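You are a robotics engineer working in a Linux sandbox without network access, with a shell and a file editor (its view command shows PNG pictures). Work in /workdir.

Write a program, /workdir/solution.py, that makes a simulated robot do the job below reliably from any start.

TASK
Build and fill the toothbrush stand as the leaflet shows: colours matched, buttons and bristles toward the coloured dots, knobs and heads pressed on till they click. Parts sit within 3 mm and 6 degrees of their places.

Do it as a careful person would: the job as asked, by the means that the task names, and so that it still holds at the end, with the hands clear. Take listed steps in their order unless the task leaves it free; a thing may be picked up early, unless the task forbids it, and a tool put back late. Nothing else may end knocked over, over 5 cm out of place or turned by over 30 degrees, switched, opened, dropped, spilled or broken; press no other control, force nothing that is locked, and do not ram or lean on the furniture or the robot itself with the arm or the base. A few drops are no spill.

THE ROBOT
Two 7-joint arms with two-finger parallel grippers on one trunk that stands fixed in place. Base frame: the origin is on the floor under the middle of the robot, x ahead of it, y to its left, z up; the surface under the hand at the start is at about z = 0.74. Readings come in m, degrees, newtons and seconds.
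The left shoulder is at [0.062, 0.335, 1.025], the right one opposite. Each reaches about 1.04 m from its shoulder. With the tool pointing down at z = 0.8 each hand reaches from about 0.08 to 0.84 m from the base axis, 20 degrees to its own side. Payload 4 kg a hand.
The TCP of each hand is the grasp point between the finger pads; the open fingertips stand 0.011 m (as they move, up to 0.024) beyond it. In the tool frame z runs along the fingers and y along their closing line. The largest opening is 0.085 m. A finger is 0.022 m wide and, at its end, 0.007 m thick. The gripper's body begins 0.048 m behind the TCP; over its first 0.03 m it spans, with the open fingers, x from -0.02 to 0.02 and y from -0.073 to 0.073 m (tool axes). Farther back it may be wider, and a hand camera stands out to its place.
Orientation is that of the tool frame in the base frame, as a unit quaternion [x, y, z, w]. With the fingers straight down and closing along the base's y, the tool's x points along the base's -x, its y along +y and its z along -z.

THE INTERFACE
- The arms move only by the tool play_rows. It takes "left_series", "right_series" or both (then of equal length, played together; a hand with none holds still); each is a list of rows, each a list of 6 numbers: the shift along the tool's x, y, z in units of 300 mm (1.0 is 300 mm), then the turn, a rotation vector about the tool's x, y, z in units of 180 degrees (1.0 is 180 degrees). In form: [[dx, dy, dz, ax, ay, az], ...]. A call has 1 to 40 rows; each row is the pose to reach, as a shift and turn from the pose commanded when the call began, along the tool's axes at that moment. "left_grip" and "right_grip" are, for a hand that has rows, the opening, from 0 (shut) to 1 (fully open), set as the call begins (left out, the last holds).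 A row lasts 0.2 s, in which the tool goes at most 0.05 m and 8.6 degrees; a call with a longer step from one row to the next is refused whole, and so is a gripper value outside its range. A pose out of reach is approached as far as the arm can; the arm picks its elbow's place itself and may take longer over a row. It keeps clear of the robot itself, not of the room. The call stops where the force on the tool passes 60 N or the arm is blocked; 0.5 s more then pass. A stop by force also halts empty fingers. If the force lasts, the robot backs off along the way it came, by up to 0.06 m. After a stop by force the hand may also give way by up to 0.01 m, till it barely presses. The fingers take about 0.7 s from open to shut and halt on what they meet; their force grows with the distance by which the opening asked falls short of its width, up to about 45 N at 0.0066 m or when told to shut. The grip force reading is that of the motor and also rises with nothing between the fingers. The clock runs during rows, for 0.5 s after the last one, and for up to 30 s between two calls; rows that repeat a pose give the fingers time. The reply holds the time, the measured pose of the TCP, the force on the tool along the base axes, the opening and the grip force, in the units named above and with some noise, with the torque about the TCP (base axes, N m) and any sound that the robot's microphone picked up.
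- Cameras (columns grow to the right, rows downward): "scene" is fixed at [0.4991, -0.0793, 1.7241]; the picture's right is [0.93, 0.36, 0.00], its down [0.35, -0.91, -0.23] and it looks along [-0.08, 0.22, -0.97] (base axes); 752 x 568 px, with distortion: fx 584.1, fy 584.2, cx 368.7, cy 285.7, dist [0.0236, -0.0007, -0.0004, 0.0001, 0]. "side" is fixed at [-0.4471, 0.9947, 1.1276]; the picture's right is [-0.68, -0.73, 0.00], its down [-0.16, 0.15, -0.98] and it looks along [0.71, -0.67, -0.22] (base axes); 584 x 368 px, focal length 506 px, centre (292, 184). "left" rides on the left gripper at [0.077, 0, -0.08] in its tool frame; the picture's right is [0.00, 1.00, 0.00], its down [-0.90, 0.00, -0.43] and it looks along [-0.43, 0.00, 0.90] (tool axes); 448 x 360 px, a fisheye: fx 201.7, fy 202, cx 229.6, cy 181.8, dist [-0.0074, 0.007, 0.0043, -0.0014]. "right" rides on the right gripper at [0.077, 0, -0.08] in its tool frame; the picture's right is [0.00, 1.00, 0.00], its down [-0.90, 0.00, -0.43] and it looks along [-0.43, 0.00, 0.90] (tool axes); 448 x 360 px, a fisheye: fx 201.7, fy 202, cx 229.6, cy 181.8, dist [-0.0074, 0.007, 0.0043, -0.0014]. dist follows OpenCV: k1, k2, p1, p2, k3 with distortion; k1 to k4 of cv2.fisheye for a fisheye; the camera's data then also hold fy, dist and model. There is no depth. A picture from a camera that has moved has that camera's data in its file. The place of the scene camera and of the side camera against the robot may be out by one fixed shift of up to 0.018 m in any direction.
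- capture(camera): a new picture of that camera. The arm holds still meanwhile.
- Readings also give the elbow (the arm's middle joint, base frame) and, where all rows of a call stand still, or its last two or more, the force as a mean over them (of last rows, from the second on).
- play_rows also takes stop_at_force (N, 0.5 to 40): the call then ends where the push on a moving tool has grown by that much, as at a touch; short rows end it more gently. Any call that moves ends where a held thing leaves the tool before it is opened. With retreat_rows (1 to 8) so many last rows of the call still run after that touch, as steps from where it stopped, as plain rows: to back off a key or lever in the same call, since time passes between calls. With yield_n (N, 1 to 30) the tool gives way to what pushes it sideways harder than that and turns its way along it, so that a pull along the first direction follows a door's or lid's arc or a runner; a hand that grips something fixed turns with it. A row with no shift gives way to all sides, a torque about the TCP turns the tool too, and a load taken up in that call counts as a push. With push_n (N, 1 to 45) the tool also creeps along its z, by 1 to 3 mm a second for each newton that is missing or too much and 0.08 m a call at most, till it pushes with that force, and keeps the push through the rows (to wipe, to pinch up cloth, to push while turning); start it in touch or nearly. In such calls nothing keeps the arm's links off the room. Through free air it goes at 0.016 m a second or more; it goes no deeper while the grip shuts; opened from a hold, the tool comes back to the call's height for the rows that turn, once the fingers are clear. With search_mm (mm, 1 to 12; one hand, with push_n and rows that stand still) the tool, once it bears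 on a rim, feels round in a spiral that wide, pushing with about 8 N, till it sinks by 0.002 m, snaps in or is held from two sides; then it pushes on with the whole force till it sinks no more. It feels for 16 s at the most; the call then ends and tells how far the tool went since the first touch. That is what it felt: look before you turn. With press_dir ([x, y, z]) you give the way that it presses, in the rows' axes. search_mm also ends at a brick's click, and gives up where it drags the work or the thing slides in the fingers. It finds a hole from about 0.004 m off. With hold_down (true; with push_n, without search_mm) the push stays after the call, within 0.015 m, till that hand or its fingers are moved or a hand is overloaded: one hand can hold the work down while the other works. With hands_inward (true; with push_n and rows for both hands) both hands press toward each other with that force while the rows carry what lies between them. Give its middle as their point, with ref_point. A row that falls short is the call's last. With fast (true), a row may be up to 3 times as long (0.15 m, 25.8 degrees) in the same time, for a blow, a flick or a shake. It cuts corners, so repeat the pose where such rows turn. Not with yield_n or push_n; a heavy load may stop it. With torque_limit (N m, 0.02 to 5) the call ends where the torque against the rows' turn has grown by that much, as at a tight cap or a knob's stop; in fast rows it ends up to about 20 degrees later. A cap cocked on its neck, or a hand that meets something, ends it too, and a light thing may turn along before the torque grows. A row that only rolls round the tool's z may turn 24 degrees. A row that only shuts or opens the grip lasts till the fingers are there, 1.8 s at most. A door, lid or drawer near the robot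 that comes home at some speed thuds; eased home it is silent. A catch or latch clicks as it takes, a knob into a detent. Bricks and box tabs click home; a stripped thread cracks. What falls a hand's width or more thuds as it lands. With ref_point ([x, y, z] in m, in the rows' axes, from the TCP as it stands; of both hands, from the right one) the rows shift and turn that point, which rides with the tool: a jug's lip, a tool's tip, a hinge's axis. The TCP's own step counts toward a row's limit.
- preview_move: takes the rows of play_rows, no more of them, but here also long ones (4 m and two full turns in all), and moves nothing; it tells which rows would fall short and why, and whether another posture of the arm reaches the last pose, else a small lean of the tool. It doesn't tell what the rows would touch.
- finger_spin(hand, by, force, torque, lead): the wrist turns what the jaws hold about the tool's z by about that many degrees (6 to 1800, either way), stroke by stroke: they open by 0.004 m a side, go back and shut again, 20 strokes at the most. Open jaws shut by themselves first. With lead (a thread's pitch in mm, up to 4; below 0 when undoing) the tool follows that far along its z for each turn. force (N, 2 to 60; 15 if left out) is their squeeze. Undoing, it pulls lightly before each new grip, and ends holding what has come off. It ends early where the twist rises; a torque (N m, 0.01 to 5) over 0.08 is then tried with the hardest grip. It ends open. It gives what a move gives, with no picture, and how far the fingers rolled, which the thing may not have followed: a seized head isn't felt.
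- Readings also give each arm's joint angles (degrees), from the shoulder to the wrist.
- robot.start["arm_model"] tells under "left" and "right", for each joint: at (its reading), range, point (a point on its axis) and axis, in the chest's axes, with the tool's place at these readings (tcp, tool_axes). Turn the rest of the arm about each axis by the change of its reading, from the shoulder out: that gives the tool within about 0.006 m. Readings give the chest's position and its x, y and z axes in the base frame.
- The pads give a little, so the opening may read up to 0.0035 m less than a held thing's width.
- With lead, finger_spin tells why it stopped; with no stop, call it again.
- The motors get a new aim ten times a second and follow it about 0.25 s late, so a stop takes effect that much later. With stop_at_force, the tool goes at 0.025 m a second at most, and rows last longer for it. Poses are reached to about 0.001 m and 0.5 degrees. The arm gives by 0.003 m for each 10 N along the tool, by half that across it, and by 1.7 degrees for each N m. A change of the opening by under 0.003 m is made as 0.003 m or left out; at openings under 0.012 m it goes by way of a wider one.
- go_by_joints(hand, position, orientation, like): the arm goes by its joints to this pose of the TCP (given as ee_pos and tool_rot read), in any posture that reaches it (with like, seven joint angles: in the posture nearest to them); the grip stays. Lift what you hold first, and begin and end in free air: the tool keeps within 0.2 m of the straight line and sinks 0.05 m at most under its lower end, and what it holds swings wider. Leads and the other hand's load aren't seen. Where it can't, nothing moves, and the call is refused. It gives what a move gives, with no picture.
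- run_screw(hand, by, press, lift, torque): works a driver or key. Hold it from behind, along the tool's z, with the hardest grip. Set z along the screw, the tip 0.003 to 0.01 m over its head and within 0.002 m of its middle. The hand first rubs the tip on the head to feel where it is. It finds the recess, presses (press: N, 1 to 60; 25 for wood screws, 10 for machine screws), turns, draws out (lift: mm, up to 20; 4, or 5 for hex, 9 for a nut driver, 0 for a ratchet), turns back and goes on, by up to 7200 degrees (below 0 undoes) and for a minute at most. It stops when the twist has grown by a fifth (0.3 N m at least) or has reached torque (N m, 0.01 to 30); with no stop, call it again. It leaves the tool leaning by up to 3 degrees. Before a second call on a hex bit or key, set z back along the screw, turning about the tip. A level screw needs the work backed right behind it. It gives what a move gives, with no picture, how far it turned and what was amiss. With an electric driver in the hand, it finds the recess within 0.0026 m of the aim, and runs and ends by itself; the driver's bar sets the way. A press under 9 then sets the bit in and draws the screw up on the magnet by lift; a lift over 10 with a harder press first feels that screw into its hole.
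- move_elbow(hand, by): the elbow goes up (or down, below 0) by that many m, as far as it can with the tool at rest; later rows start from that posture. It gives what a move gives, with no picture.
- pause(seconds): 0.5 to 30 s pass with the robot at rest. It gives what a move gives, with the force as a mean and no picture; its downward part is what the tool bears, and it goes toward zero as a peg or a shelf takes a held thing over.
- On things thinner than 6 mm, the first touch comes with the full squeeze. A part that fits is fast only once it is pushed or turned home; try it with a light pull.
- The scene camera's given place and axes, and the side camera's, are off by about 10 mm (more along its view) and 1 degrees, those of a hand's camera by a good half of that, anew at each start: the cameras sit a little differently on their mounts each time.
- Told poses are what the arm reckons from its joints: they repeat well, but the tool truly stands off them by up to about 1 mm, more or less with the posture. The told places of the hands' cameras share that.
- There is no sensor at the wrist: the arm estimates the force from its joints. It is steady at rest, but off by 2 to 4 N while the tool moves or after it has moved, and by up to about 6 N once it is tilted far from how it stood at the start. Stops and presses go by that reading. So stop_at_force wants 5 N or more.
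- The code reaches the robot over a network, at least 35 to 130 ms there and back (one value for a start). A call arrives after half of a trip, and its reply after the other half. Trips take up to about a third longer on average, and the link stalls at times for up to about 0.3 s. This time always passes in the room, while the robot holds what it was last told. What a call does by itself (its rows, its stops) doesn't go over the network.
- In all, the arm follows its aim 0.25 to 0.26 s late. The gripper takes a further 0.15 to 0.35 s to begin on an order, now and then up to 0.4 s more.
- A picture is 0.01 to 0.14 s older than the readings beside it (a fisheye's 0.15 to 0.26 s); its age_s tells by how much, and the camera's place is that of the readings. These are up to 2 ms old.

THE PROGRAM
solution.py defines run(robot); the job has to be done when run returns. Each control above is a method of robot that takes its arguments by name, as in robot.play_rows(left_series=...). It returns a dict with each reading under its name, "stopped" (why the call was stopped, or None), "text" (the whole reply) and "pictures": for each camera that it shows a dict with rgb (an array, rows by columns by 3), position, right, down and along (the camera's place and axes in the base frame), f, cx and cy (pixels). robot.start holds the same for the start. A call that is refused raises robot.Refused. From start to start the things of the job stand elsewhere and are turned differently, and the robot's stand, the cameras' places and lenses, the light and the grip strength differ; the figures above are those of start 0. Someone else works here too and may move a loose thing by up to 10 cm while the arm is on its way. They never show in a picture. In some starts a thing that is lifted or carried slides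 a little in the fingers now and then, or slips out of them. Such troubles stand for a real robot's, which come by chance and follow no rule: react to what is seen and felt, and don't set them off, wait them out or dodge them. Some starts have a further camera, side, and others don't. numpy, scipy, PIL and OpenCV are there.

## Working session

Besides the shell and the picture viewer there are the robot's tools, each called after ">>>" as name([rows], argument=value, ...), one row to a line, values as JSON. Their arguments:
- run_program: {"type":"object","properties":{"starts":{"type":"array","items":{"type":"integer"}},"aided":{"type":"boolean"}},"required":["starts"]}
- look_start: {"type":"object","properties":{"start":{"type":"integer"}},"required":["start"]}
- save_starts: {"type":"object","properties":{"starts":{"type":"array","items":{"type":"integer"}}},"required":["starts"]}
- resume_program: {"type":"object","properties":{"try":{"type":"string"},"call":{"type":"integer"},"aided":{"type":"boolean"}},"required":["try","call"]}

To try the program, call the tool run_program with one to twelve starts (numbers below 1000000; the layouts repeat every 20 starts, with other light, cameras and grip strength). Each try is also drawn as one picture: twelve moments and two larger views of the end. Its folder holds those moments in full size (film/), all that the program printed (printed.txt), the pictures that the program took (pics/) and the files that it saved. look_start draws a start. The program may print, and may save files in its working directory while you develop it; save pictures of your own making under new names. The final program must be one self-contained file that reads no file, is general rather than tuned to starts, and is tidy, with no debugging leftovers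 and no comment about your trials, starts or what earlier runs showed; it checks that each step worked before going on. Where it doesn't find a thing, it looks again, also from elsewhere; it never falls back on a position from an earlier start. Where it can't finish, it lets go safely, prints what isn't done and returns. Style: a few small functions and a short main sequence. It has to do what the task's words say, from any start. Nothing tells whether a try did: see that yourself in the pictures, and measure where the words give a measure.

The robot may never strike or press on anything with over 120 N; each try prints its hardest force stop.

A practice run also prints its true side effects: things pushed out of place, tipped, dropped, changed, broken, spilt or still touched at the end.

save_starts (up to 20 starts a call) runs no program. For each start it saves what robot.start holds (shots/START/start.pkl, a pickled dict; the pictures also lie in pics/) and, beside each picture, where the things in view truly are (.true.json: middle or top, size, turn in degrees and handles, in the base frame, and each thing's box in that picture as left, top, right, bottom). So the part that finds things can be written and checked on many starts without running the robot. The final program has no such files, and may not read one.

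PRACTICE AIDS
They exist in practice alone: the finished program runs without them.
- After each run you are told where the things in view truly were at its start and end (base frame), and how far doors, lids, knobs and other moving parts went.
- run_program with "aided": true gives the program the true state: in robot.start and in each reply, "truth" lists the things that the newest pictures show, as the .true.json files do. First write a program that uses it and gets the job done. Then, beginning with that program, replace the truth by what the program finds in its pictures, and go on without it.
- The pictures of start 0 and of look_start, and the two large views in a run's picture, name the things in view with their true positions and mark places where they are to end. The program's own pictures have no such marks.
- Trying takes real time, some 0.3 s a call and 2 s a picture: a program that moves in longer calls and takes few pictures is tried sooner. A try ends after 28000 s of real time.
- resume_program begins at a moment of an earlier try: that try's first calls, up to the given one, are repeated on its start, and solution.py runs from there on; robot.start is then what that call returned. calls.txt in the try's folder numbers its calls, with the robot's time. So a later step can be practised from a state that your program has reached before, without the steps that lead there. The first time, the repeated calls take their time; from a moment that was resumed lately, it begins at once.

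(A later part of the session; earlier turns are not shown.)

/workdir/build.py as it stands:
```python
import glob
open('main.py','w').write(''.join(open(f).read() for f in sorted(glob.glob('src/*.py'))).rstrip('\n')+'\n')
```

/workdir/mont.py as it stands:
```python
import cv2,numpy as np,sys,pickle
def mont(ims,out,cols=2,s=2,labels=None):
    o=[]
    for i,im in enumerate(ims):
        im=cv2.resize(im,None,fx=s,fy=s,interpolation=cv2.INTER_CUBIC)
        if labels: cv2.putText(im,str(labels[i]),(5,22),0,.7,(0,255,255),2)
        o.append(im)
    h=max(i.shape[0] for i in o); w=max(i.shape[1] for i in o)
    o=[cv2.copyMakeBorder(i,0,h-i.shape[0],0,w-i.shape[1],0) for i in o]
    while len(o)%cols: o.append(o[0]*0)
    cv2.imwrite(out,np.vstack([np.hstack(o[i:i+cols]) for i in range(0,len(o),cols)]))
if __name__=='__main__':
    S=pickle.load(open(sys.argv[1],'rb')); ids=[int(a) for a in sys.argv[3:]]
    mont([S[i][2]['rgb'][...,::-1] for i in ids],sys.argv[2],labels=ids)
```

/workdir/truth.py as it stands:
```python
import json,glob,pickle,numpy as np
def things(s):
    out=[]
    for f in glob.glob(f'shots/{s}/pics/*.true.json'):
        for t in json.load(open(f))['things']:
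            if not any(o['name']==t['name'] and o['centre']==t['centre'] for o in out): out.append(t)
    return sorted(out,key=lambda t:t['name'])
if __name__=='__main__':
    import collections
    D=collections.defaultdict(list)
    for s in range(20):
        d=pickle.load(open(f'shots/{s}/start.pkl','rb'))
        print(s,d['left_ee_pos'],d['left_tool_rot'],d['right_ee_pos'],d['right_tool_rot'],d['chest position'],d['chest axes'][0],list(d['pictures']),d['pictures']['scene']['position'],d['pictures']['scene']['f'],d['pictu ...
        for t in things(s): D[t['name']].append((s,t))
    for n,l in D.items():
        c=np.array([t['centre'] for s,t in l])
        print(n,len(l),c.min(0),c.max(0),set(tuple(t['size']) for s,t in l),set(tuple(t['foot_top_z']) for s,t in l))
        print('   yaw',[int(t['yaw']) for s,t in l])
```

```bash
cd /workdir; cat src/e_arm.py; cat dev.py; cat lg
```

```text
# ------------------------------------------------------------------ the arms
# An aim is the TCP's place and its yaw, lean and roll from pointing straight down.

DOWN = Rotation.from_quat([0, 1, 0, 0])
PARK_JOINTS = [-12.5, 2, 0, 94.5, 0, 83.5, 122.5]
JOINT_GIVE = np.array([1.13e-3, 1.13e-3, 1.13e-3, 1.7e-3, 0, 0, 0])  # rad for each N m
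UPPER_ARM, FOREARM, WRIST_BEND = 0.421, 0.315, 115
SPANS = (0.245, 0.728)  # from the shoulder to the wrist
ERROR_MOST = np.array([0.008, 0.008, 0.008, 1, 1, 1])
LOOSE_TOP, HIGH = TABLE + 0.115, TABLE + 0.32


def hand_pose(aim):
    return rigid(aim[:3], Rotation.from_euler("ZYX", aim[3:], degrees=True) * DOWN)


def wrist_of(hand):
    return spot_of(hand) - 0.309 * hand[:3, 2]


def headroom(spots, tops, hang, reach=0.1):
    """For each spot the TCP's height at which the hand, and what hangs from it, clear everything."""
    away = np.maximum(norm(spots[:, None, :2] - tops[:, :2], axis=2) - reach, 0)
    return np.maximum((tops[:, 2] - 2 * away).max(1), LOOSE_TOP) + 0.015 + hang


def clearance(hand, opening, points):
    """The least distance between the hand's bulk and the points."""
    x0, x1, _, y1, z0, z1 = hand_boxes(opening).T
    x, y, z = apply(inv(hand), points).T[..., None] / MM
    outside = np.maximum([np.maximum(x0 - x, x - x1), abs(y) - y1, np.maximum(z0 - z, z - z1)], 0)
    return norm(outside, axis=0).min(initial=100) * MM


class Arm:
    def __init__(self, robot, side):
        self.robot, self.side, self.sign = robot, side, 1 if side == "left" else -1
        self.shoulder = np.array([0.06, 0.33 * self.sign, 1.025])
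        self.home = np.array([0.38, 0.4 * self.sign, 1.1, 70 * self.sign, 0, 0])
        self.reply, self.aim, self.calls = robot.start, self.home, 0
        self.aim = self.aim_for(self.pose())
        self.mount, self.gains, self.clicked, self.border = np.zeros(6), None, False, np.inf

    def reading(self, name):
        return self.reply[f"{self.side}_{name}"]

    def pose(self):
        return rigid(self.reading("ee_pos"), Rotation.from_quat(self.reading("tool_rot")))

    def holds(self):
        return self.reading("width") > 0.006 and self.reading("grasp_force") > 4

    def aim_for(self, hand):
        """The aim for a pose, with the yaw that lies within the wrist's range."""
        angles = (Rotation.from_matrix(hand[:3, :3]) * DOWN).as_euler("ZYX", degrees=True)
        middle = 0.9 * (bearing(wrist_of(hand) - self.shoulder) + 180 * self.sign) + 0.1 * self.aim[3]
        return np.r_[spot_of(hand), middle + wrap(angles[0] - middle), angles[1:]]

    def leeway(self, hand):
        """About how far the hand can go from this pose: toward the shoulder, away from it and to the arm's own side."""
        wrist = wrist_of(hand) - self.shoulder
        span = norm(wrist)
        slope = np.arcsin(wrist[2] / span) - np.arccos(np.clip((span ** 2 + FOREARM ** 2 - UPPER_ARM ** 2) / (2 * span * FOREARM), -1, 1))
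        bend = np.degrees(np.arccos((np.cos(slope) * unit(wrist * [1, 1, 0]) + np.sin(slope) * UP) @ hand[:3, 2]))
        return span - SPANS[0], min(SPANS[1] - span, 0.003 * (WRIST_BEND - bend)), self.border - self.sign * wrist_of(hand)[1]

    def error(self):
        error = self.aim_for(self.pose()) - self.aim
        return np.r_[error[:3], wrap(error[3:])]

    def order(self, control, **arguments):
        try:
            return getattr(self.robot, control)(**arguments)
        except self.robot.Refused as refusal:
            raise Trouble(f"{control} is refused: {refusal}") from refusal

    def play(self, waypoints, opening=None, **options):
        """Go through the waypoints. Rows count from the commanded pose, so its estimate is kept up to date."""
        aims = []
        for a, b in zip([self.aim, *waypoints], waypoints):
            count = int(max(norm(b[:3] - a[:3]) / 0.04, norm(b[3:] - a[3:]) / 7.5)) + 1
            aims += list(np.linspace(a, b, count + 1)[1:])
        if opening is not None:
            options[f"{self.side}_grip"] = min(1.0, opening / 0.085)
        for chunk in chunks(aims, 22):
            steps = [inv(hand_pose(self.aim)) @ hand_pose(aim) for aim in chunk]
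            rows = [[*spot_of(step) / 0.3, *Rotation.from_matrix(step[:3, :3]).as_rotvec() / np.pi] for step in steps]
            self.reply, self.aim = self.order("play_rows", **{f"{self.side}_series": rows}, **options), chunk[-1]
            self.clicked |= "snap" in self.reply["text"]
            if self.reply["stopped"] or "out of reach" in self.reply["text"]:
                self.aim, self.calls = self.aim + self.error(), 1
                if "left the tool" in self.reply["text"] and opening is None:
                    raise Trouble("it slipped out of the fingers")
                return
            if not options:
                self.calls += 1
                self.aim = self.aim + max(0.15, 1 / self.calls) * np.clip(self.error(), -ERROR_MOST, ERROR_MOST)

    def go(self, *waypoints):
        """Move through free air."""
        self.play(waypoints)
        if self.reply["stopped"] or norm(spot_of(self.pose()) - waypoints[-1][:3]) > 0.008:
            raise Trouble(f"the {self.side} hand did not arrive: {self.reply['stopped'] or 'out of reach'}")

    def travel(self, hand, tops, hang=0.026, reach=0.1):
        """Go up, over everything on the way, and down to the pose; the way bends to stay within reach."""
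        start, end = self.aim, self.aim_for(hand)
        path = np.linspace(start, end, int(max(norm(end[:2] - start[:2]) / 0.035, abs(end[3] - start[3]) / 30)) + 2)
        for _ in range(5):
            for aim in path[1:-1]:
                outward, inward, across = np.maximum(0.015 - np.array(self.leeway(hand_pose(aim))), 0)
                aim[:2] += unit((wrist_of(hand_pose(aim)) - self.shoulder)[:2]) * (outward - inward) - [0, self.sign * across]
            heights = np.maximum(headroom(path, tops, hang, reach), path[:, 2])
            path[:, 2] = np.minimum(np.maximum.accumulate(heights), np.maximum.accumulate(heights[::-1])[::-1])
        self.go(*path, end)

    def rise(self, height):
        self.play([np.r_[self.aim[:2], max(self.aim[2], height), self.aim[3:]]])

    def feel(self, hand, step=0.005):
        """Go slowly toward the pose until something is touched; returns by how much the hand stays above it."""
        end = self.aim_for(hand)
        self.play(np.linspace(self.aim, end, int(norm(end[:3] - self.aim[:3]) / step) + 2)[1:], stop_at_force=7)
        return self.pose()[2, 3] - hand[2, 3]

    def grip(self, opening):
        self.play([self.aim], opening)

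    def give(self):
        """How the TCP shifts and turns for each newton that pushes it up."""
        model = self.robot.start["arm_model"][self.side]
        frame, axes, points = np.eye(4), [], []
        for axis, point, angle in zip(model["axis"], model["point"], np.subtract(self.reading("joint angles"), model["at"])):
            axes.append(frame[:3, :3] @ axis)
            points.append(apply(frame, np.array(point)))
            frame = frame @ nudged(np.eye(4), np.r_[0, 0, 0, np.multiply(axis, angle)], upright(point))
        jacobian = np.hstack([np.cross(axes, apply(frame, np.array(model["tcp"])) - points), axes]).T
        give = (jacobian * JOINT_GIVE) @ jacobian[2] + [0, 0, 0.3e-3, 0, 0, 0]
        return np.r_[give[:3], np.degrees(give[3:])]

    def press(self, most):
        """Press straight down, harder and harder, until something clicks. The aim leans against the arm's give."""
        start, give = self.pose(), self.give()
        for force in [*range(10, most + 1, 5), 0]:
            if force == 0 or not self.clicked:
                hand = raised(start, self.pose()[2, 3] - start[2, 3])
                self.play([self.aim_for(nudged(hand, -give * force, upright(spot_of(hand))))], stop_at_force=40)

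    def park(self):
        """Rise, go to the arm's own side and straighten its posture."""
        self.rise(HIGH)
        orientation = Rotation.from_matrix(hand_pose(self.home)[:3, :3]).as_quat()
        self.reply = self.order("go_by_joints", hand=self.side, position=list(self.home[:3]),
                                orientation=list(orientation), like=PARK_JOINTS)
        self.aim, self.calls = self.home, 3

    def look(self):
        self.reply = self.robot.pause(seconds=0.5)
        picture = self.robot.capture(camera=self.side)["pictures"][self.side]
        if self.gains is None:
            self.gains = white_balance(picture)
        return View(picture, self.mount, self.gains, self.pose(), self.reading("width"))

    def look_from(self, x, y, z, yaw=0, lean=0):
        """Take a picture from there; the yaw counts toward the arm's own side and grows if the wrist needs it."""
        least = self.sign * bearing([x, y] - self.shoulder[:2]) + 20
        self.play([np.array([x, y, z, self.sign * max(yaw, least), lean, 0])])
        return self.look()

    def strain(self, hand, opening, points, height):
        """How awkward a pose and the rise from it to that height are; infinite where they cannot be done."""
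        room = min(*self.leeway(hand), *self.leeway(raised(hand, height - hand[2, 3])), self.sign * hand[1, 3] + 0.24)
        gap = clearance(hand, opening, points) if room > 0 else 0
        if gap < 0.001:
            return np.inf
        twist = abs(wrap(yaw_of(hand) + 180 - bearing(wrist_of(hand) - self.shoulder)))
        return 0.02 / min(room + 0.003, 0.08) + 0.02 / min(gap, 0.02) + max(0, 20 - twist) / 5


"""Development wrapper: logs calls, fits and pictures of main.py"""
import sys,pickle,time,traceback,numpy as np
import main as M
np.set_printoptions(suppress=True,precision=1,linewidth=220)
LOG=[];VIEWS=[];EV=[];STATE={'clock':0,'n':0,'truth':None}
def log(*a): LOG.append('%4d %4.0f '%(STATE['n'],STATE['clock'])+' '.join(str(x) for x in a))
def ps(p):
    if p is None: return 'None'
    t=M.Rotation.from_matrix(p[:3,:3]).as_euler('ZYX',degrees=True); return f'{p[:3,3]*1e3}{t}'
def vid(v): return getattr(v,'id',-1)
class Proxy:
    def __init__(s,r): s._r=r; s.start=r.start; s.Refused=r.Refused
    def __getattr__(s,n):
        f=getattr(s._r,n)
        def g(**k):
            try: r=f(**k)
            except s.Refused as e: log('REFUSED',n,e); raise
            STATE['n']+=1; STATE['clock']=r.get('clock',STATE['clock'])
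            if n=='capture': STATE['pic']=dict(r['pictures'][k['camera']]); STATE['truth']=r.get('truth')
            else:
                h='left' if 'left_series' in k or k.get('hand')=='left' else 'right' if 'right_series' in k or k.get('hand')=='right' else None
                ex=[x[:110] for x in r['text'].split('\n') if not x.startswith(('left_','right_','chest','clock','head pan')) and 'joints allow' not in x]
                ex=[x.replace('the force on the tool changed by as much as was asked','TOUCH').split('; the comm')[0] for x in ex]
                if h: log('   ',h[0],n[:4],{a:(round(b,3) if np.isscalar(b) else '') for a,b in k.items() if not a.endswith('series') and a not in('hand','position','orientation','like')} or '',np.array(r[h+'_ee_pos'])*1e3,'F',np.array(r[h+'_wrist_force']),'w%.1f g%.0f'%(r[h+'_width']*1e3,r[h+'_grasp_force']),'q3467',np.array(r[h+'_joint angles'])[[2,3,5,6]].round(),ex or '')
                elif ex: log('    pause',ex)
            return r
        return g
def hook(owner,name,after,before=None):
    if not hasattr(owner,name): return
    f=getattr(owner,name)
    def g(*a,**k):
        if before: before(*a,**k)
        try: r=f(*a,**k)
        except M.Trouble as e:
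            if not getattr(e,'seen',0): e.seen=1; log('TROUBLE in',name,e); NOTES.append('%s@%d:%s'%(STATE.get('part'),STATE['n'],e))
            raise
        if after: after(r,*a,**k)
        return r
    setattr(owner,name,g)
NOTES=[]
def onlook(v,arm): v.id=len(VIEWS); VIEWS.append((arm.side,STATE['pic'],arm.gains,v.hand,arm.reading('width'),STATE['truth'])); log('  view',v.id,arm.side)
def onfit(r,views,outline,guess,spread,pivot=None,**k):
    fr=sys._getframe(2)
    if 'share' in fr.f_locals and fr.f_locals.get('doubt',0)>.1: return
    nm=str(getattr(outline,'__self__','marks'))+'.'+outline.__name__
    piv=guess if pivot is None else pivot; d=M.inv(piv)@r[0]@M.inv(guess)@piv
    EV.append((nm,[vid(v) for v in views],guess,r[0],r[1],sys._getframe(2).f_code.co_name))
    log('  fit',sys._getframe(2).f_code.co_name,nm,[vid(v) for v in views],'sup %.2f'%r[1],'d',d[:3,3]*1e3,M.Rotation.from_matrix(d[:3,:3]).as_rotvec(degrees=True),'->',r[0][:3,3]*1e3,'%.1f'%M.yaw_of(r[0]))
def onplan(r,b,part,source,goal):
    if r is None: log('  plan',part,None)
    else: log('  plan',part,r.arm.side,'grip',r.arm.aim_for(source@r.grip)[3:5].round(),'turn %.0f'%M.yaw_of(r.turn))
def oninstall(b,part,*a): STATE['part']=str(part); log('=====',part,ps(part.pose))
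def onbench(r,b,*a): STATE['bench']=b
hook(M.Arm,'look',onlook); hook(M,'fit_pose',onfit); hook(M.Bench,'plan',onplan); hook(M,'install',None,oninstall); hook(M.Bench,'__init__',onbench)
hook(M,'calibrate',lambda r,*a:r and log('calib',r[0][:3]*1e3,r[0][3:],ps(r[1])))
def oninsert(r,*a):
    k=(STATE['n']-STATE['n0'])//2
    if STATE['feels']>1: NOTES.append('%s@%d:%dpecks'%(STATE.get('part'),STATE['n'],STATE['feels']))
hook(M,'insert',oninsert,lambda *a:STATE.update(n0=STATE['n'],feels=0))
hook(M.Arm,'feel',lambda r,*a:(STATE.update(feels=STATE.get('feels',0)+1),log('  gap %.1f'%(r*1e3))))
BASES={}
hook(M,'calibrate',lambda r,*a:r and BASES.update({('left','right')[len(BASES)%2]:r[1]}))
def onhand(r,view,part):
    hold=part.hold
    d=r@M.inv(hold); piv=M.upright([0,0,part.kind.depth*1e-3]); d=M.inv(piv)@d@piv; a=M.Rotation.from_matrix(d[:3,:3]).as_rotvec(degrees=True)
    log('  inhand',d[:3,3]*1e3,a); EV.append((str(part)+'.outline',[vid(view)],view.hand@hold,view.hand@r,1,'inhand'))
    if M.norm(d[:3,3])>.003 or M.norm(a[:2])>3: NOTES.append('%s@%d:slid'%(part,STATE['n']))
hook(M,'seen_in_hand',onhand)
for n in ('approach','take','put','click','inspect','move','relocate','seen_in_hand','hover','make_way','set_down'): hook(M,n,None)
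hook(M,'set_down',lambda r,b,part,*a:NOTES.append('%s@%d:setdown'%(part,STATE['n'])))
hook(M.Bench,'search',lambda r,b,part,*a:(log('  search',part,ps(r)),NOTES.append('found%s'%(None if r is None else (r[:3,3]*1e3).round().astype(int)))))
DROPS=[]
def dropping():
    """practice only: let chosen parts fall on the way, to exercise the recovery"""
    carry=M.carry; rng=np.random.default_rng(int(1e4*abs(STATE['seed'])))
    def c(bench,part,arm,pose):
        if part.name in DROPS and len(part.tried)==1 and not getattr(part,'dropped',0) and rng.random()<DROPS[0]:
            part.dropped=1; go=arm.go
            def cut(*w):
                arm.go=go; k=rng.integers(1,len(w)); go(*w[:k]); arm.grip(arm.reading('width')+.006); arm.grip(0); raise M.Trouble('DROP')
            arm.go=cut
        return carry(bench,part,arm,pose)
    M.carry=c
def run(robot):
    STATE['seed']=robot.start['left_ee_pos'][0]
    if DROPS: dropping()
    t=time.process_time()
    try: M.run(Proxy(robot))
    except Exception: log(traceback.format_exc()); print(traceback.format_exc()[-600:])
    open('log.txt','w').write('\n'.join(LOG)+'\n')
    b=STATE['bench']
    pickle.dump(dict(views=VIEWS,ev=EV,mounts={a.side:a.mount for a in b.arms},bases=BASES,parts=[(p.name,p.colour,p.pose,p.placed) for p in b.parts]),open('dev.pkl','wb'))
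    print('cpu %.0f clock %.0f placed %d'%(time.process_time()-t,STATE['clock'],sum(p.placed for p in b.parts)),'; '.join(NOTES)[:900])
#!/bin/bash
# lg RUN FROM TO [all]
awk -v a=$2 -v b=$3 '$1>=a && $1<=b' runs/$1/log.txt | if [ -z "$4" ]; then grep -v '^ *[0-9]* *[0-9]*     [lr] play  ' | grep -v 'fit locate'; else cat; fi | sed 's/  */ /g' | cut -c1-210
```

```bash
cd /workdir; cat src/b_view.py | head -150; cat off.py
```

```text
# ------------------------------------------------------------------ pictures

class View:
    """A hand camera's picture, with the pose of the camera and of the fingers."""

    def __init__(self, picture, mount, gains, hand, opening):
        self.rgb = picture["rgb"].astype(np.float32) * gains.astype(np.float32)
        axes = np.array([picture[k] for k in ("right", "down", "along")]).T
        self.told = rigid(picture["position"], Rotation.from_matrix(axes))
        self.focal = np.array([picture["f"], picture["fy"]], np.float32)
        self.centre = np.array([picture["cx"], picture["cy"]], np.float32)
        self.dist = np.array([*picture["dist"][::-1], 1], np.float32)
        self.hand, self.maps = hand, {}
        self.remount(mount)
        rows, columns = np.indices(self.rgb.shape[:2])
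        self.free = (rows > 3) & (np.hypot(columns - picture["cx"], rows - picture["cy"]) < 1.04 * picture["f"])
        boxes = [itertools.product((x0, x1), side * np.linspace(y0, y1, 4), np.linspace(z0, z1, 4))
                 for side in (-1, 1) for x0, x1, y0, y1, z0, z1 in hand_boxes(opening)[:4]]
        self.free = self.free_of([apply(hand, np.array(list(box)) * MM) for box in boxes])

    def remount(self, mount):
        """Correct the camera's told pose by a shift and a turn in its own axes."""
        pose = nudged(self.told, mount, self.told)
        self.eye, self.axes = spot_of(pose), pose[:3, :3]

    def project(self, points):
        q = (points - self.eye.astype(points.dtype)) @ self.axes.astype(points.dtype)
        off = np.hypot(q[..., 0], q[..., 1]) + 1e-9
        angle = np.arctan2(off, q[..., 2])
        return q[..., :2] * (angle * np.polyval(self.dist, angle * angle) / off)[..., None] * self.focal + self.centre

    def free_of(self, bodies):
        """The mask of the usable pixels that none of the bodies covers; each is given by points on it."""
        free = self.free.astype(np.uint8)
        for points in bodies:
            cv2.fillConvexPoly(free, cv2.convexHull(self.project(points).round().astype(np.int32)), 0)
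        return free

    def shows(self, pixels, bodies=()):
        free = self.free_of(bodies) if bodies else self.free
        return sample(free, pixels.reshape(len(pixels), -1, 2), cv2.INTER_NEAREST).reshape(pixels.shape[:-1])

    def map(self, name):
        """How strongly each pixel has a colour; for "white" only differences count."""
        if name not in self.maps:
            smooth = cv2.GaussianBlur(self.rgb, (0, 0), 0.6) + 4
            hue, saturation, _ = cv2.split(cv2.cvtColor(smooth, cv2.COLOR_RGB2HSV))
            if name == "white":
                self.maps[name] = 2.2 * np.log(np.maximum(smooth.min(2), 45)) - 3 * np.maximum(saturation, 0.12)
            else:
                middle, width, least = HUES[name]
                self.maps[name] = (np.clip(3 * (1 - abs(wrap(hue - middle)) / width), 0, 1)
                                   * np.clip(2 * saturation / least - 1, 0, 1))
        return self.maps[name]


def sample(image, pixels, how=cv2.INTER_LINEAR):
    return cv2.remap(image, pixels.astype(np.float32), None, how, borderMode=cv2.BORDER_REPLICATE)


def white_balance(picture):
    """Channel gains that make the table grey."""
    pixels = picture["rgb"][20:200, 100:350].reshape(-1, 3).astype(float)
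    grey = np.median(pixels[(np.ptp(pixels, axis=1) < 0.25 * pixels.max(1)) & (pixels.max(1) > 40)], axis=0)
    return grey.mean() / grey


def hand_boxes(opening):
    """The bulk of one half of the hand as boxes (x0, x1, y0, y1, z0, z1), in mm in the tool's frame."""
    gap = opening / MM / 2
    tip = np.interp(gap, [10, 19, 27.5, 35, 42.5], [24, 23, 20.5, 16.5, 11])
    wide = min(gap + 38, 74)
    return np.array([[-11, 11, gap, gap + 9, -13, tip], [-11, 11, gap, gap + 20, -13, -2], [-14, 14, gap, wide, -50, -12],
                     [-20, 20, 0, wide, -83, -48], [0, 101, 0, 25, -115, -78], [-56, 79, 0, 46, -330, -83]])


# Rough search. A probe is a colour, a point that has it and a point nearby that has not, in mm.

def contrast(view, probes, poses, round_=False):
    """How well the probes fit at each pose, and what share of them the picture shows.

    Those of a round thing are first turned until their x axis points away from the camera.
    """
    spots, axes = poses[:, :3, 3].astype(np.float32), poses[:, :3, :3].transpose(0, 2, 1).astype(np.float32)
    if round_:
        axes[:, 1] = unit(np.cross(axes[:, 2], spots - view.eye))
        axes[:, 0] = np.cross(axes[:, 1], axes[:, 2])
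    score, seen = 0, 0
    for colour in sorted({probe[0] for probe in probes}):
        pairs = np.array([probe[1:] for probe in probes if probe[0] == colour], np.float32) * MM
        inner, outer = (view.project(spots[:, None] + pairs[:, k] @ axes) for k in (0, 1))
        shown = view.shows(inner) & view.shows(outer)
        step = sample(view.map(colour), inner) - sample(view.map(colour), outer)
        score, seen = score + (np.clip(step, -0.5, 1) * shown).sum(1), seen + shown.sum(1)
    return score / len(probes), seen / len(probes)


def rate(views, probes, spots, yaw=None):
    """The probes' mean fit at each spot, over the pictures that show it; without a yaw the thing is round."""
    if not len(spots):
        return np.zeros(0)
    poses = np.tile(upright(yaw=yaw or 0), (len(spots), 1, 1))
    poses[:, :3, 3] = spots
    score, seen = np.hstack([np.sum([contrast(view, probes, chunk, yaw is None) for view in views], 0) for chunk in chunks(poses)])
    return score / (np.maximum(seen, 0.8) + 0.1 * (len(views) - 1))


def peaks(spots, scores, count, apart):
    """The indices of the best spots, best first."""
    scores, found = scores.copy(), []
    for _ in range(count):
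        found.append(scores.argmax())
        scores[norm(spots - spots[found[-1]], axis=1) < apart] = -1
    return found


def best_poses(views, probes, spots, yaws=(None,), count=1):
    """The upright poses at which the probes fit best, each with its score."""
    if not len(spots):
        return []
    scores = np.array([rate(views, probes, spots, yaw) for yaw in yaws])
    return [(upright(spots[k], yaws[scores[:, k].argmax()] or 0), scores[:, k].max())
            for k in peaks(spots, scores.max(0), count, 0.007)]


def disc_probes(colour, inner, outer, height, count=8):
    return [(colour, (inner * np.cos(a), inner * np.sin(a), height), (outer * np.cos(a), outer * np.sin(a), height))
            for a in np.arange(count) * 2 * np.pi / count]


def rod_probes(colour, inner, outer, *heights):
    return [(colour, (0, side * inner, h), (0, side * outer, h)) for h in heights for side in (-1, 1)]


def end_probes(colour, inner, outer, height):
    """Probes across the far rim of a top or, with radii below zero, the near rim of a foot."""
    return [(colour, (x * inner, y * inner, height), (x * outer, y * outer, height))
            for x, y in ((0.8, -0.6), (1, 0), (0.8, 0.6))]


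# Fine fit. An outline is an array of rows (point, tangent), in mm.

def ring(radius, height, middle=(0, 0), facing=0, span=360, count=24):
    a = np.radians(facing + span * ((np.arange(count) + 0.5) / count - 0.5))
    c, s = np.cos(a), np.sin(a)
    return np.column_stack([middle[0] + radius * c, middle[1] + radius * s, height + 0 * a, -s, c, 0 * a])


def arc(eye, radius, height, count=8):
    """The half of a ring toward the eye or, with a radius below zero, away from it."""
import build,importlib,pickle,time,numpy as np,cv2
from main import *
import main
from truth import things
from mont import mont
np.set_printoptions(suppress=True,precision=2,linewidth=200)
def mk(shot,mount=np.zeros(6),gains=None):
    h,r,pic,tag=shot
    return View(pic,mount,white_balance(pic) if gains is None else gains,rigid(r[h+'_ee_pos'],Rotation.from_quat(r[h+'_tool_rot'])),r[h+'_width'])
def load(run): return pickle.load(open(f'runs/{run}/shots.pkl','rb'))
def truebase(s): return np.array([t for t in things(s%20) if t['name']=='red toothbrush handle'][0]['centre'][:2])-[.5,.355]+[.418,.15]
def draw(v,P,box=None,col=(0,255,255),im=None,n=450,pad=12):
    uv=v.project(P)
    if box is None: c=(uv.max(0)+uv.min(0))/2; r=max(np.ptp(uv,axis=0))/2+pad; box=(c[0]-r,c[1]-r,r*2); 
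    s=n/box[2]
    if im is None: im=cv2.warpAffine(np.clip(v.rgb[...,::-1],0,255).astype(np.uint8),np.array([[s,0,-box[0]*s],[0,s,-box[1]*s]]),(n,n),flags=cv2.INTER_CUBIC)
    for p,o in zip(uv,v.shows(uv)): cv2.circle(im,tuple(((p-box[:2])*s*16).astype(int)),20,col if o else (255,0,255),-1,cv2.LINE_AA,4)
    return im
def drawpart(v,part,pose,**k): return draw(v,posed(part.outline(apply(inv(pose),v.eye)/MM),pose)[0],**k)
class Run:
    def __init__(s,name):
        s.d=pickle.load(open(f'runs/{name}/dev.pkl','rb')); s.ev=s.d['ev']; s.c={}
    def v(s,i):
        if i not in s.c:
            side,pic,g,hand,op,tr=s.d['views'][i]; s.c[i]=View(pic,s.d['mounts'][side],g,hand,op); s.c[i].truth=tr; s.c[i].id=i
        return s.c[i]
    def raw(s,i): return np.clip(s.v(i).rgb[...,::-1],0,255).astype(np.uint8)
    def fit(s,i,nm=''):
        return [e for e in s.ev if i in e[1] and nm in e[0]][-1]
def partof(nm):
    w=nm.split('.')[0].split(); return Part(w[-1],w[0] if len(w)>1 else None)
if __name__=='__main__':
    import sys
    r=Run(sys.argv[1]); ims=[]; lab=[]
    for a in sys.argv[2:]:
        if a.endswith('r'): ims.append(r.raw(int(a[:-1])))
        else:
            i=int(a); e=[e for e in r.ev if i in e[1] and not e[0].startswith('marks')][-1]; ims.append(drawpart(r.v(i),partof(e[0]),e[3],n=360))
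        lab.append(a)
    mont(ims,'v/a.png',cols=min(4,len(ims)),s=1,labels=lab)
```

```bash
cd /workdir; for r in 026_start24 026_start25 026_start26 026_start27; do echo $r; cat runs/$r/printed.txt | cut -c1-900; done
```

```text
026_start24
green cup: it is not between the fingers
rail: DROP
blue handle: DROP
green head: DROP
green head: there is no way to make room for the hands
green head: there is no way to make room for the hands
green head: there is no way to make room for the hands
green head: there is no way to make room for the hands
Stopped: the green head does not get to its place. Not done: green head, blue head, purple head, beaker, timer, tube
cpu 37 clock 856 placed 14 green cup@120:it is not between the fingers; rail@240:DROP; found[276 -77 739]; blue handle@388:DROP; found[451  78 747]; blue handle@419:slid; green head@494:DROP; found[ 485 -170  740]; green head@507:no hand can take it to its place; green head@507:there is no way to make room for the hands; green head@508:no hand can take it to its place; green head@508:there is no way to make room for the hands; green head@509:no hand can take it to its place; green head@509:there is no way to make room for the hands; green head@510:no hand can take it to its place; green head@510:there is no way to make room for the hands; green head@511:the green head does not get to its place
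026_start25
green cup: DROP
post: DROP
post: it is not found
post: it is not found
post: it is not found
knob: DROP
cpu 57 clock 1350 placed 20 green cup@122:DROP; found[593 252 740]; green cup@150:slid; post@215:DROP; foundNone; foundNone; foundNone; foundNone; foundNone; post@288:it is not found; foundNone; foundNone; foundNone; foundNone; post@349:it is not found; foundNone; foundNone; foundNone; foundNone; post@410:it is not found; foundNone; found[311 -78 742]; found[ 415 -191  760]; post@477:4pecks; knob@531:DROP; found[ 547 -207  741]
026_start26
knob: DROP
cpu 40 clock 913 placed 20 blue cup@143:slid; post@206:2pecks; knob@242:DROP; found[525 -91 741]
026_start27
green cup: it is not between the fingers
purple handle: DROP
tube: DROP
tube: it is not found
tube: it is not found
tube: it is not found
tube: it is not found
Stopped: the tube does not get to its place. Not done: tube
cpu 57 clock 1461 placed 19 green cup@119:it is not between the fingers; purple handle@391:DROP; found[554  21 755]; blue head@507:2pecks; tube@616:DROP; foundNone; found[ 409 -103  747]; foundNone; foundNone; foundNone; foundNone; tube@703:it is not found; found[ 411 -102  747]; foundNone; foundNone; foundNone; foundNone; tube@777:it is not found; found[ 408 -103  747]; foundNone; foundNone; foundNone; foundNone; tube@851:it is not found; found[ 409 -104  747]; foundNone; foundNone; foundNone; foundNone; tube@925:it is not found; tube@926:the tube does not get to its place
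```

```bash
cd /workdir; ./lg 026_start25 205 232 | head -50; ./lg 026_start25 410 480 | grep -v 'play' | head -60
```

```text
 205 342 r play {'right_grip': 0.4} [ 405.3 -258. 900.3] F [ 0.4 -0.9 -0.3] w33.6 g0 q3467 [ 8. 117. 46. -98.] 
 207 344 view 45 right
 207 344 plan post right grip [-269. 0.] turn 0
 209 349 r play {'stop_at_force': 7} [ 405. -258.9 821. ] F [ 0.2 -0.8 0.2] w33.6 g0 q3467 [ 7. 122. 31. -95.] 
 209 349 gap -0.3
 211 350 view 46 right
 211 350 fit take post.outline [46] sup 0.89 d [-0.4 -0.7 -0. ] [-0. -0. -0.5] -> [ 404.8 -259.3 745.2] 0.3
 212 351 r play {'right_grip': 0.0} [ 405.1 -259. 821.3] F [ 0.3 -0.7 0.4] w22.1 g38 q3467 [ 7. 122. 31. -95.] 
 214 354 r play {'right_grip': 0.331} [ 414.3 -191.3 946. ] F [0.2 0.4 2.2] w27.5 g0 q3467 [ 7. 107. 56. -108.] ['heard: thud']
 215 356 r play {'right_grip': 0.0} [ 414.3 -191.3 946. ] F [0.2 0.4 2.3] w0.0 g30 q3467 [ 7. 107. 56. -108.] 
 215 356 TROUBLE in put DROP
 217 359 r play {'right_grip': 1.0} [ 414.6 -191.2 1004.2] F [-0.2 0.1 -1.5] w84.8 g0 q3467 [ 7. 100. 67. -108.] 
 219 360 view 47 right
 221 365 r play {'right_grip': 1.0} [ 414.4 -191.1 1004. ] F [ 0.5 -0.8 0.6] w84.8 g0 q3467 [ -9. 100. 67. -3.] 
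 223 366 view 48 right
 225 371 r play {'right_grip': 1.0} [ 414.6 -191. 1003.7] F [ 0.4 -1.2 -0.5] w84.8 g0 q3467 [-26. 100. 67. 103.] 
 227 372 view 49 right
 227 372 search post None
 228 373 r play {'right_grip': 1.0} [ 414.6 -191. 1003.7] F [ 0.4 -1.2 -0.5] w84.8 g0 q3467 [-26. 100. 67. 103.] 
 230 375 r play {'right_grip': 1.0} [ 414.5 -191. 1060.2] F [-1.5 -0.4 -2.5] w84.8 g0 q3467 [-27. 92. 77. 104.] 
 410 602 view 97 right
 410 602 search post None
 410 602 TROUBLE in approach it is not found
 416 609 view 98 right
 419 613 view 99 right
 422 616 view 100 right
 425 618 view 101 right
 425 618 search post None
 427 622 r go_b [ 379.8 -399.9 1099.7] F [1.9 0.9 0.9] w84.8 g0 q3467 [ -3. 94. 84. 123.] 
 432 628 view 102 left
 435 632 view 103 left
 438 635 view 104 left
 441 638 view 105 left
 441 638 search post [311.5 -77.5 742.2][ 5.8 0. -0. ]
 443 642 l go_b [ 380. 400.5 1100.5] F [ 1.8 -0.2 0.4] w85.3 g0 q3467 [ -3. 94. 84. 122.] 
 448 651 view 106 right
 452 657 view 107 right
 456 664 view 108 right
 456 664 search post [ 415. -190.8 760.4][-1.8 0. 0. ]
 456 664 plan post right grip [-92. 0.] turn -90
 460 670 view 109 right
 460 670 plan post right grip [-88. 0.] turn -90
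 462 675 gap 0.2
 464 676 view 110 right
 464 676 fit take post.outline [110] sup 0.77 d [-0.1 0.4 0. ] [ 0. 0. -0.5] -> [ 415.1 -191.1 760.4] 1.1
 469 685 view 111 right
 469 685 fit seen_in_hand post.outline [111] sup 0.71 d [-0.1 0.2 0.1] [ 0. -0.2 -0. ] -> [452.7 78.7 801.1] -89.7
 469 685 fit seen_in_hand post.outline [111] sup 0.86 d [-0.7 0.4 0.5] [ 0.4 0. -0.1] -> [452.5 78.9 800.6] -89.6
 469 685 inhand [-0.7 0.4 0.5] [ 0.4 0. -0.1]
 469 685 fit follow_base marks.<lambda> [111] sup 0.97 d [ 0.3 -1. 0.1] [-0. -0. -0.] -> [417.6 -50.5 758.8] 0.1
 469 685 fit seen_goal marks.<lambda> [111] sup 0.71 d [ 0.3 0.7 -0. ] [-0. -0. 0.] -> [453.7 78.3 748.7] 0.1
 471 688 gap 12.8
 473 690 gap 13.6
 475 692 gap 12.8
 477 695 gap 3.4
```

```bash
cd /workdir; python off.py 026_start25 47r 48r 49r 106r 107r 108r
```

```text
(no output)
```

View /workdir/v/a.png

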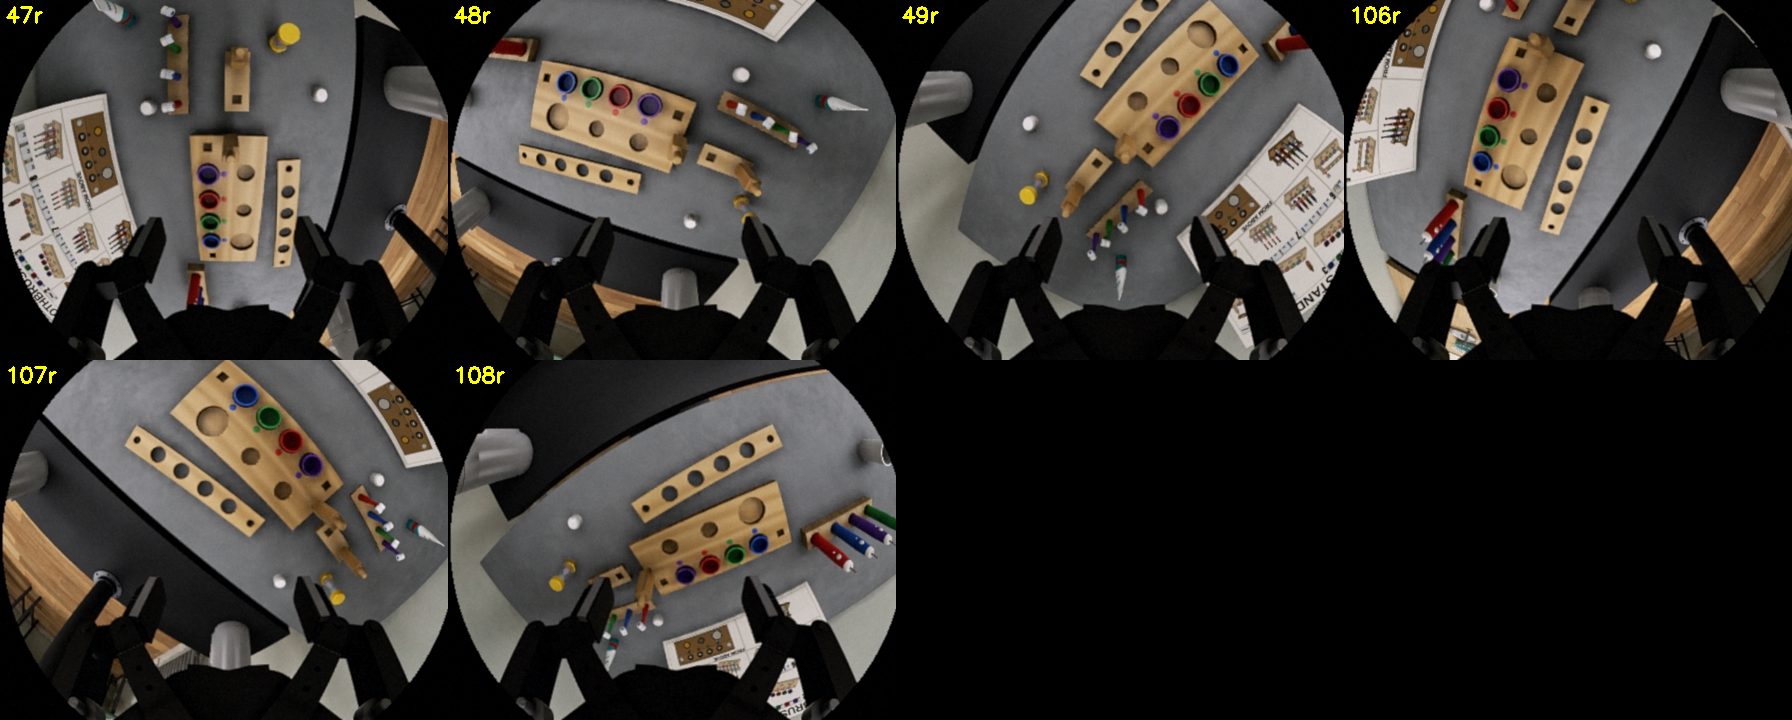

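```bash
cd /workdir; grep -l "left the tool\|slipped" runs/*/log.txt | while read f; do echo "== $f"; n=$(grep -n "left the tool\|slipped" $f | head -1 | cut -d: -f1); grep "=====" <(head -$n $f) | tail -1 | cut -c1-120; head -$n $f | grep ' play ' | tail -3 | sed 's/  */ /g' | cut -c1-220; done; grep -c . runs/*/log.txt | wc -l
```

```text
== runs/022_start11/log.txt
  88  101 ===== red cup [468.2 368.1 741.7][0. 0. 0.]
 102 148 l play [475.4 254.1 954.4] F [ 1. 0. -0.2] w37.4 g37 q347 [ 7. 96. -58.] 
 103 152 l play [489. 105.2 924.9] F [-0.1 -0.6 -0.4] w37.4 g37 q347 [-22. 82. 31.] 
 104 155 l play [500.6 -19.9 906.3] F [-0.6 0.6 -0.5] w0.0 g28 q347 [-49. 81. 119.] ['heard: thud', 'stopped in row 16 (left hand): the held thing left the tool']
== runs/023_start20/log.txt
 263  402 ===== knob [293.2 -93.8 740.7][-0. -0. -0.]
 273 424 l play {'stop_at_force': 7} [293.3 -93.2 772. ] F [-0.1 -0.1 1.6] w44.5 g0 q3467 [ -4. 99. 38. -125.] 
 276 427 l play {'left_grip': 0.0} [293.3 -93.5 772.4] F [-0.1 -0.1 1.8] w25.6 g50 q3467 [ -4. 99. 38. -125.] 
 277 430 l play [423.8 209.9 908.2] F [0.3 0.8 1.4] w0.0 g28 q3467 [ 1. 110. 50. -77.] ['heard: thud', 'stopped in row 14 (left hand): the held thing left the tool']
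== runs/023_start22/log.txt
 558  842 ===== tube [581.6 -92.3 740.9][ 8.7  0.  -0. ]
 569 860 l play [584.2 -91. 941.9] F [-0.6 -1.6 0. ] w58.1 g0 q3467 [-22. 56. 70. 118.] 
 570 864 l play {'stop_at_force': 7} [583.6 -90.5 837.3] F [ 1. -0.3 2.4] w58.1 g0 q3467 [-20. 64. 57. 112.] 
 573 868 l play {'left_grip': 0.394} [583.3 -91. 837.2] F [ 0.9 -0.6 2.3] w37.4 g0 q3467 [-20. 64. 57. 112.] ['stopped in row 1 (left hand): the held thing left the tool']
== runs/023_start31/log.txt
 226  345 ===== post [ 457.1 -269.6  746.1][89.4 -0.  -0. ]
 233 361 r play {'stop_at_force': 7} [ 456. -271.1 819.5] F [ 0.9 -0.6 -0.2] w33.6 g0 q3467 [-10. 113. 36. 69.] 
 236 364 r play {'right_grip': 0.0} [ 456.5 -270.8 820. ] F [ 1. -0.6 -0.2] w22.1 g37 q3467 [-10. 113. 36. 69.] 
 237 366 r play [ 474.3 -217.8 945.3] F [ 0.5 -0.5 -0.2] w0.0 g30 q3467 [-7. 98. 60. 36.] ['heard: thud', 'stopped in row 10 (right hand): the held thing left the tool']
== runs/023_start33/log.txt
 207  292 ===== rail [242.6   8.2 741.5][ 5.3 -0.   0. ]
 214 306 r play {'stop_at_force': 7} [242.4 8.3 766.5] F [ 1. -1.1 -0.1] w61.6 g0 q3467 [-13. 118. 26. 16.] 
 217 309 r play {'right_grip': 0.0} [242.5 8.5 767. ] F [ 0.8 -1.3 0. ] w44.1 g42 q3467 [-13. 118. 26. 16.] 
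 218 312 r play [369.1 34.5 896.1] F [-1. -2.8 -0.6] w26.1 g2 q3467 [-17. 93. 56. 33.] ['stopped in row 9 (right hand): the held thing left the tool']
== runs/025_start20/log.txt
 326  498 ===== green handle [500.  528.  744.5][-17.8  -0.   -0. ]
 334 518 l play {'stop_at_force': 7} [498.2 530.1 866.8] F [ 0.4 -0.3 1.7] w37.6 g0 q3467 [ 20. 95. 55. -67.] 
 337 520 l play {'left_grip': 0.0} [498.3 530.1 867.2] F [ 0.8 -0.1 1.5] w25.9 g50 q3467 [ 19. 95. 55. -67.] 
 338 521 l play [498.3 529.7 998.5] F [0.8 1. 1.9] w0.0 g41 q3467 [ 23. 83. 75. -73.] ['stopped in row 4 (left hand): the held thing left the tool']
41
```

```bash
cd /workdir; ./lg 026_start27 388 412 all | grep -v ' play ' | head -50; ./lg 026_start27 110 125 all | grep -v ' play '
```

```text
 391 640 TROUBLE in put DROP
 395 644 view 77 left
 399 650 view 78 left
 403 656 view 79 left
 403 656 fit locate purple handle.body [78, 77, 79] sup 0.35 d [ 0.9 -0.3 1.9] [-0. -0. 0.] -> [550.5 32.4 760.1] 0.0
 403 656 fit locate purple handle.outline [78, 77, 79] sup 0.31 d [2.1 1. 4.9] [ 0. -0. -3.4] -> [549.2 30.5 765. ] -151.4
 403 656 fit locate purple handle.outline [78, 77, 79] sup 0.37 d [-0. 0.2 0.5] [ 0. -0. -6.1] -> [549.4 30.4 765.5] -153.5
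 403 656 fit locate purple handle.body [78, 79, 77] sup 0.80 d [-0.3 -1.2 -2.5] [ 0. -0. -0.] -> [554.3 21.6 755.8] -0.0
 403 656 fit locate purple handle.outline [78, 79, 77] sup 0.80 d [ 0.1 -0.2 -0. ] [ 0. -0. 0.5] -> [554.3 21.4 755.8] -23.5
 403 656 fit locate purple handle.outline [78, 79, 77] sup 0.79 d [-0. -0.1 -0.1] [-0. 0. 0.3] -> [554.4 21.4 755.6] 88.8
 403 656 fit locate purple handle.body [78, 79, 77] sup 0.81 d [1.6 0.1 7.4] [-0. -0. 0.] -> [554.2 21.4 755.6] 0.0
 403 656 fit locate purple handle.outline [78, 79, 77] sup 0.79 d [ 0.1 -0.1 0.2] [-0. -0. -0.3] -> [554.3 21.5 755.8] 87.7
 403 656 fit locate purple handle.outline [78, 79, 77] sup 0.81 d [ 0.1 -0. -0.3] [ 0. -0. 1.1] -> [554.4 21.4 755.5] -23.3
 403 656 fit locate purple handle.body [79, 78, 77] sup 0.73 d [ 3.3 1.7 -7.7] [-0. -0. 0.] -> [552.9 19.6 750.5] 0.0
 403 656 fit locate purple handle.outline [79, 78, 77] sup 0.81 d [ 1.8 -1.4 4.8] [-0. 0. 0.4] -> [554.4 21.3 755.3] 88.4
 403 656 fit locate purple handle.outline [79, 78, 77] sup 0.79 d [0.1 0.1 0.5] [-0. -0. -0.3] -> [554.3 21.5 755.8] 88.2
 403 656 search purple handle [554.4 21.4 755.5][-23.3 -0. 0. ]
 404 658 plan purple handle right grip [-63. 8.] turn 0
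 406 672 l go_b [ 380.5 399.4 1100.1] F [ 0.5 -0.9 0.3] w85.3 g0 q3467 [ -0. 94. 83. 122.] 
 410 678 view 80 right
 410 678 fit locate purple handle.body [80] sup 0.78 d [ 0. 3.2 -0. ] [-0. -0. 0.] -> [554.4 22.6 755.5] 0.0
 410 678 fit locate purple handle.outline [80] sup 0.74 d [ 0. 0. -0.] [ 0. -0. -0.1] -> [554.4 22.6 755.5] -12.1
 410 678 fit locate purple handle.outline [80] sup 0.77 d [ 0. 0.1 -0. ] [ 0. -0. -1.8] -> [554.5 22.7 755.5] -13.9
 410 678 fit locate purple handle.body [80] sup 0.50 d [ 0.9 -3.1 -0. ] [0. 0. 0.] -> [555.3 24.3 755.5] 0.0
 410 678 fit locate purple handle.outline [80] sup 0.73 d [-0.7 -1.7 0. ] [ 0. -0. -0.3] -> [554.5 22.7 755.5] -4.3
 410 678 fit locate purple handle.outline [80] sup 0.77 d [ 0.1 -0. -0. ] [ 0. -0. -3.] -> [554.5 22.7 755.5] -15.3
 410 678 fit locate purple handle.body [80] sup 0.78 d [-0.4 1.2 0. ] [ 0. -0. 0.] -> [554.5 22.6 755.5] -23.3
 410 678 fit locate purple handle.outline [80] sup 0.77 d [ 0.1 0. -0. ] [ 0. -0. -3.9] -> [554.6 22.7 755.5] -15.1
 410 678 fit locate purple handle.outline [80] sup 0.77 d [-0.1 0. 0. ] [ 0. -0. -4.9] -> [554.5 22.7 755.5] -16.0
 410 678 plan purple handle right grip [-54. 8.] turn 0
 412 684 gap -1.4
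 114 171 view 28 left
 114 171 fit locate green cup.body [28] sup 0.98 d [-1.8 0.5 0. ] [0. 0. 0.] -> [512.5 516.3 741.1] 0.0
 114 171 fit locate green cup.body [28] sup 0.68 d [ 1.3 1.9 -0. ] [-0. -0. -0.] -> [509.6 513.7 741.1] 0.0
 114 171 fit locate green cup.body [28] sup 0.98 d [0.2 0.5 0. ] [0. 0. 0.] -> [512.5 516.2 741.1] -0.0
 114 171 plan green cup left grip [315. 0.] turn -30
 117 181 gap -0.0
 119 182 view 29 left
 119 182 fit take green cup.outline [29] sup 0.11 d [-0.6 0. -0. ] [0. 0. 0.] -> [511.9 516.3 741.1] 0.0
 119 182 TROUBLE in take it is not between the fingers
 120 184 plan green cup left grip [210. -0.] turn 45
 125 192 view 30 left
 125 192 fit locate green cup.body [30] sup 0.03 d [-0.4 -1.1 0. ] [ 0. -0. -0.] -> [512.1 515.1 741.1] 0.0
 125 192 fit locate green cup.body [30] sup 0.90 d [-0.6 0.4 -0. ] [ 0. 0. -0.] -> [527.9 580.6 741.1] 0.0
 125 192 plan green cup left grip [90. -0.] turn 0
```

```bash
cd /workdir; ./lg 026_start27 412 440 | head -50; python off.py 026_start27 77r 78r 79r 80r 81r 82r 83r 84r
```

```text
 412 684 r play {'stop_at_force': 7} [554.9 20.6 875.9] F [ 1.2 -0.4 1. ] w38.3 g0 q3467 [-13. 62. 69. 91.] 
 412 684 gap -1.4
 414 685 view 81 right
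 414 685 fit take purple handle.outline [81] sup 0.59 d [-0.5 0.5 -0.1] [ 0. -0. -0.] -> [554.1 23.3 755.4] -13.9
 415 686 r play {'right_grip': 0.0} [555.2 20.9 877.1] F [ 2.2 -0.5 1. ] w26.1 g52 q3467 [-13. 63. 68. 92.] 
 418 690 view 82 right
 418 690 fit seen_in_hand purple handle.outline [82] sup 0.66 d [ 0.2 -0.2 0.5] [ 0. -0.2 -0.7] -> [551.8 20.9 881.4] 0.9
 418 690 fit seen_in_hand purple handle.outline [82] sup 0.82 d [-0.9 -0.7 2.3] [-0.4 0.1 -2.7] -> [552.4 20.8 879.7] 2.9
 418 690 inhand [-1.2 -0.7 2.1] [-0. 0.1 -2.8]
 418 690 fit follow_base marks.<lambda> [82] sup 0.81 d [0.4 0.4 0. ] [ 0. 0. -0.1] -> [516.9 99.7 758.3] -0.0
 420 696 r play {'stop_at_force': 7} [553.5 21. 921.8] F [ 1.6 -1.8 -0.6] w26.1 g52 q3467 [-14. 56. 78. 101.] 
 421 701 r play {'stop_at_force': 7} [554.4 21.2 877. ] F [0.2 0. 0.6] w26.1 g52 q3467 [-14. 60. 72. 102.] ['stopped in row 20 (right hand): TOUCH']
 421 701 gap 4.3
 422 702 r play {'right_grip': 0.447} [554.1 20.2 876.8] F [0.4 0. 0. ] w38.3 g0 q3467 [-14. 60. 72. 102.] 
 425 704 view 83 right
 425 704 fit follow_base marks.<lambda> [83] sup 0.83 d [0.1 0.1 0.1] [-0. -0. -0.] -> [517. 99.8 758.4] -0.1
 425 704 fit inspect purple handle.outline [83] sup 0.81 d [0.2 0.1 0. ] [0.3 0.2 0.2] -> [553.1 21.8 752.8] 0.2
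 425 704 ===== red head [ 604.2 -103.7 750. ][ 3.2 0. -0. ]
 425 704 plan red head right grip [-177. -0.] turn 0
 428 712 r play {'right_grip': 0.294} [ 604.2 -103.8 905.9] F [ 0.1 -0.8 0.7] w25.5 g0 q3467 [ 18. 66. 71. -10.] 
 430 713 view 84 right
 430 713 plan red head right grip [-177. 0.] turn 0
 432 718 r play {'stop_at_force': 7} [ 605.1 -103.4 821.7] F [0.1 0.2 1.1] w25.5 g0 q3467 [ 17. 72. 60. -10.] 
 432 718 gap -0.3
 434 720 view 85 right
 434 720 fit take red head.outline [85] sup 0.90 d [ 0.7 -0.1 0. ] [ 0. -0. 0.4] -> [ 605.9 -103.3 750.1] 3.1
 435 721 r play {'right_grip': 0.0} [ 604.8 -103. 822.1] F [-0.1 0.2 1.2] w12.8 g52 q3467 [ 17. 72. 60. -10.] 
 438 726 view 86 right
 438 726 fit seen_in_hand red head.outline [86] sup 0.86 d [ 0. -0. -0.4] [ 0.1 0.3 -0. ] -> [553.1 73.4 952.9] -0.2
 438 726 fit seen_in_hand red head.outline [86] sup 0.97 d [-0.1 -0.2 -1.3] [-0.2 0.9 -0. ] -> [553.7 73.3 953.8] -0.2
 438 726 inhand [-0.1 -0.2 -1.3] [-0.2 0.9 -0. ]
 438 726 fit follow_base marks.<lambda> [86] sup 0.76 d [ 1.5 -0.2 0. ] [ 0. 0. -0.2] -> [518.5 99.6 758.4] -0.3
 438 726 fit seen_goal red handle.body [86] sup 0.68 d [0. 0.1 0. ] [-0.3 -0.2 -0. ] -> [554.5 73.1 752.9] 1.7
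 440 730 r play {'stop_at_force': 7} [555.5 74.1 978.1] F [ 0.3 -1.5 1.4] w12.8 g52 q3467 [ 18. 40. 91. -34.] ['stopped in row 8 (right hand): TOUCH']
 440 730 gap 18.5
```

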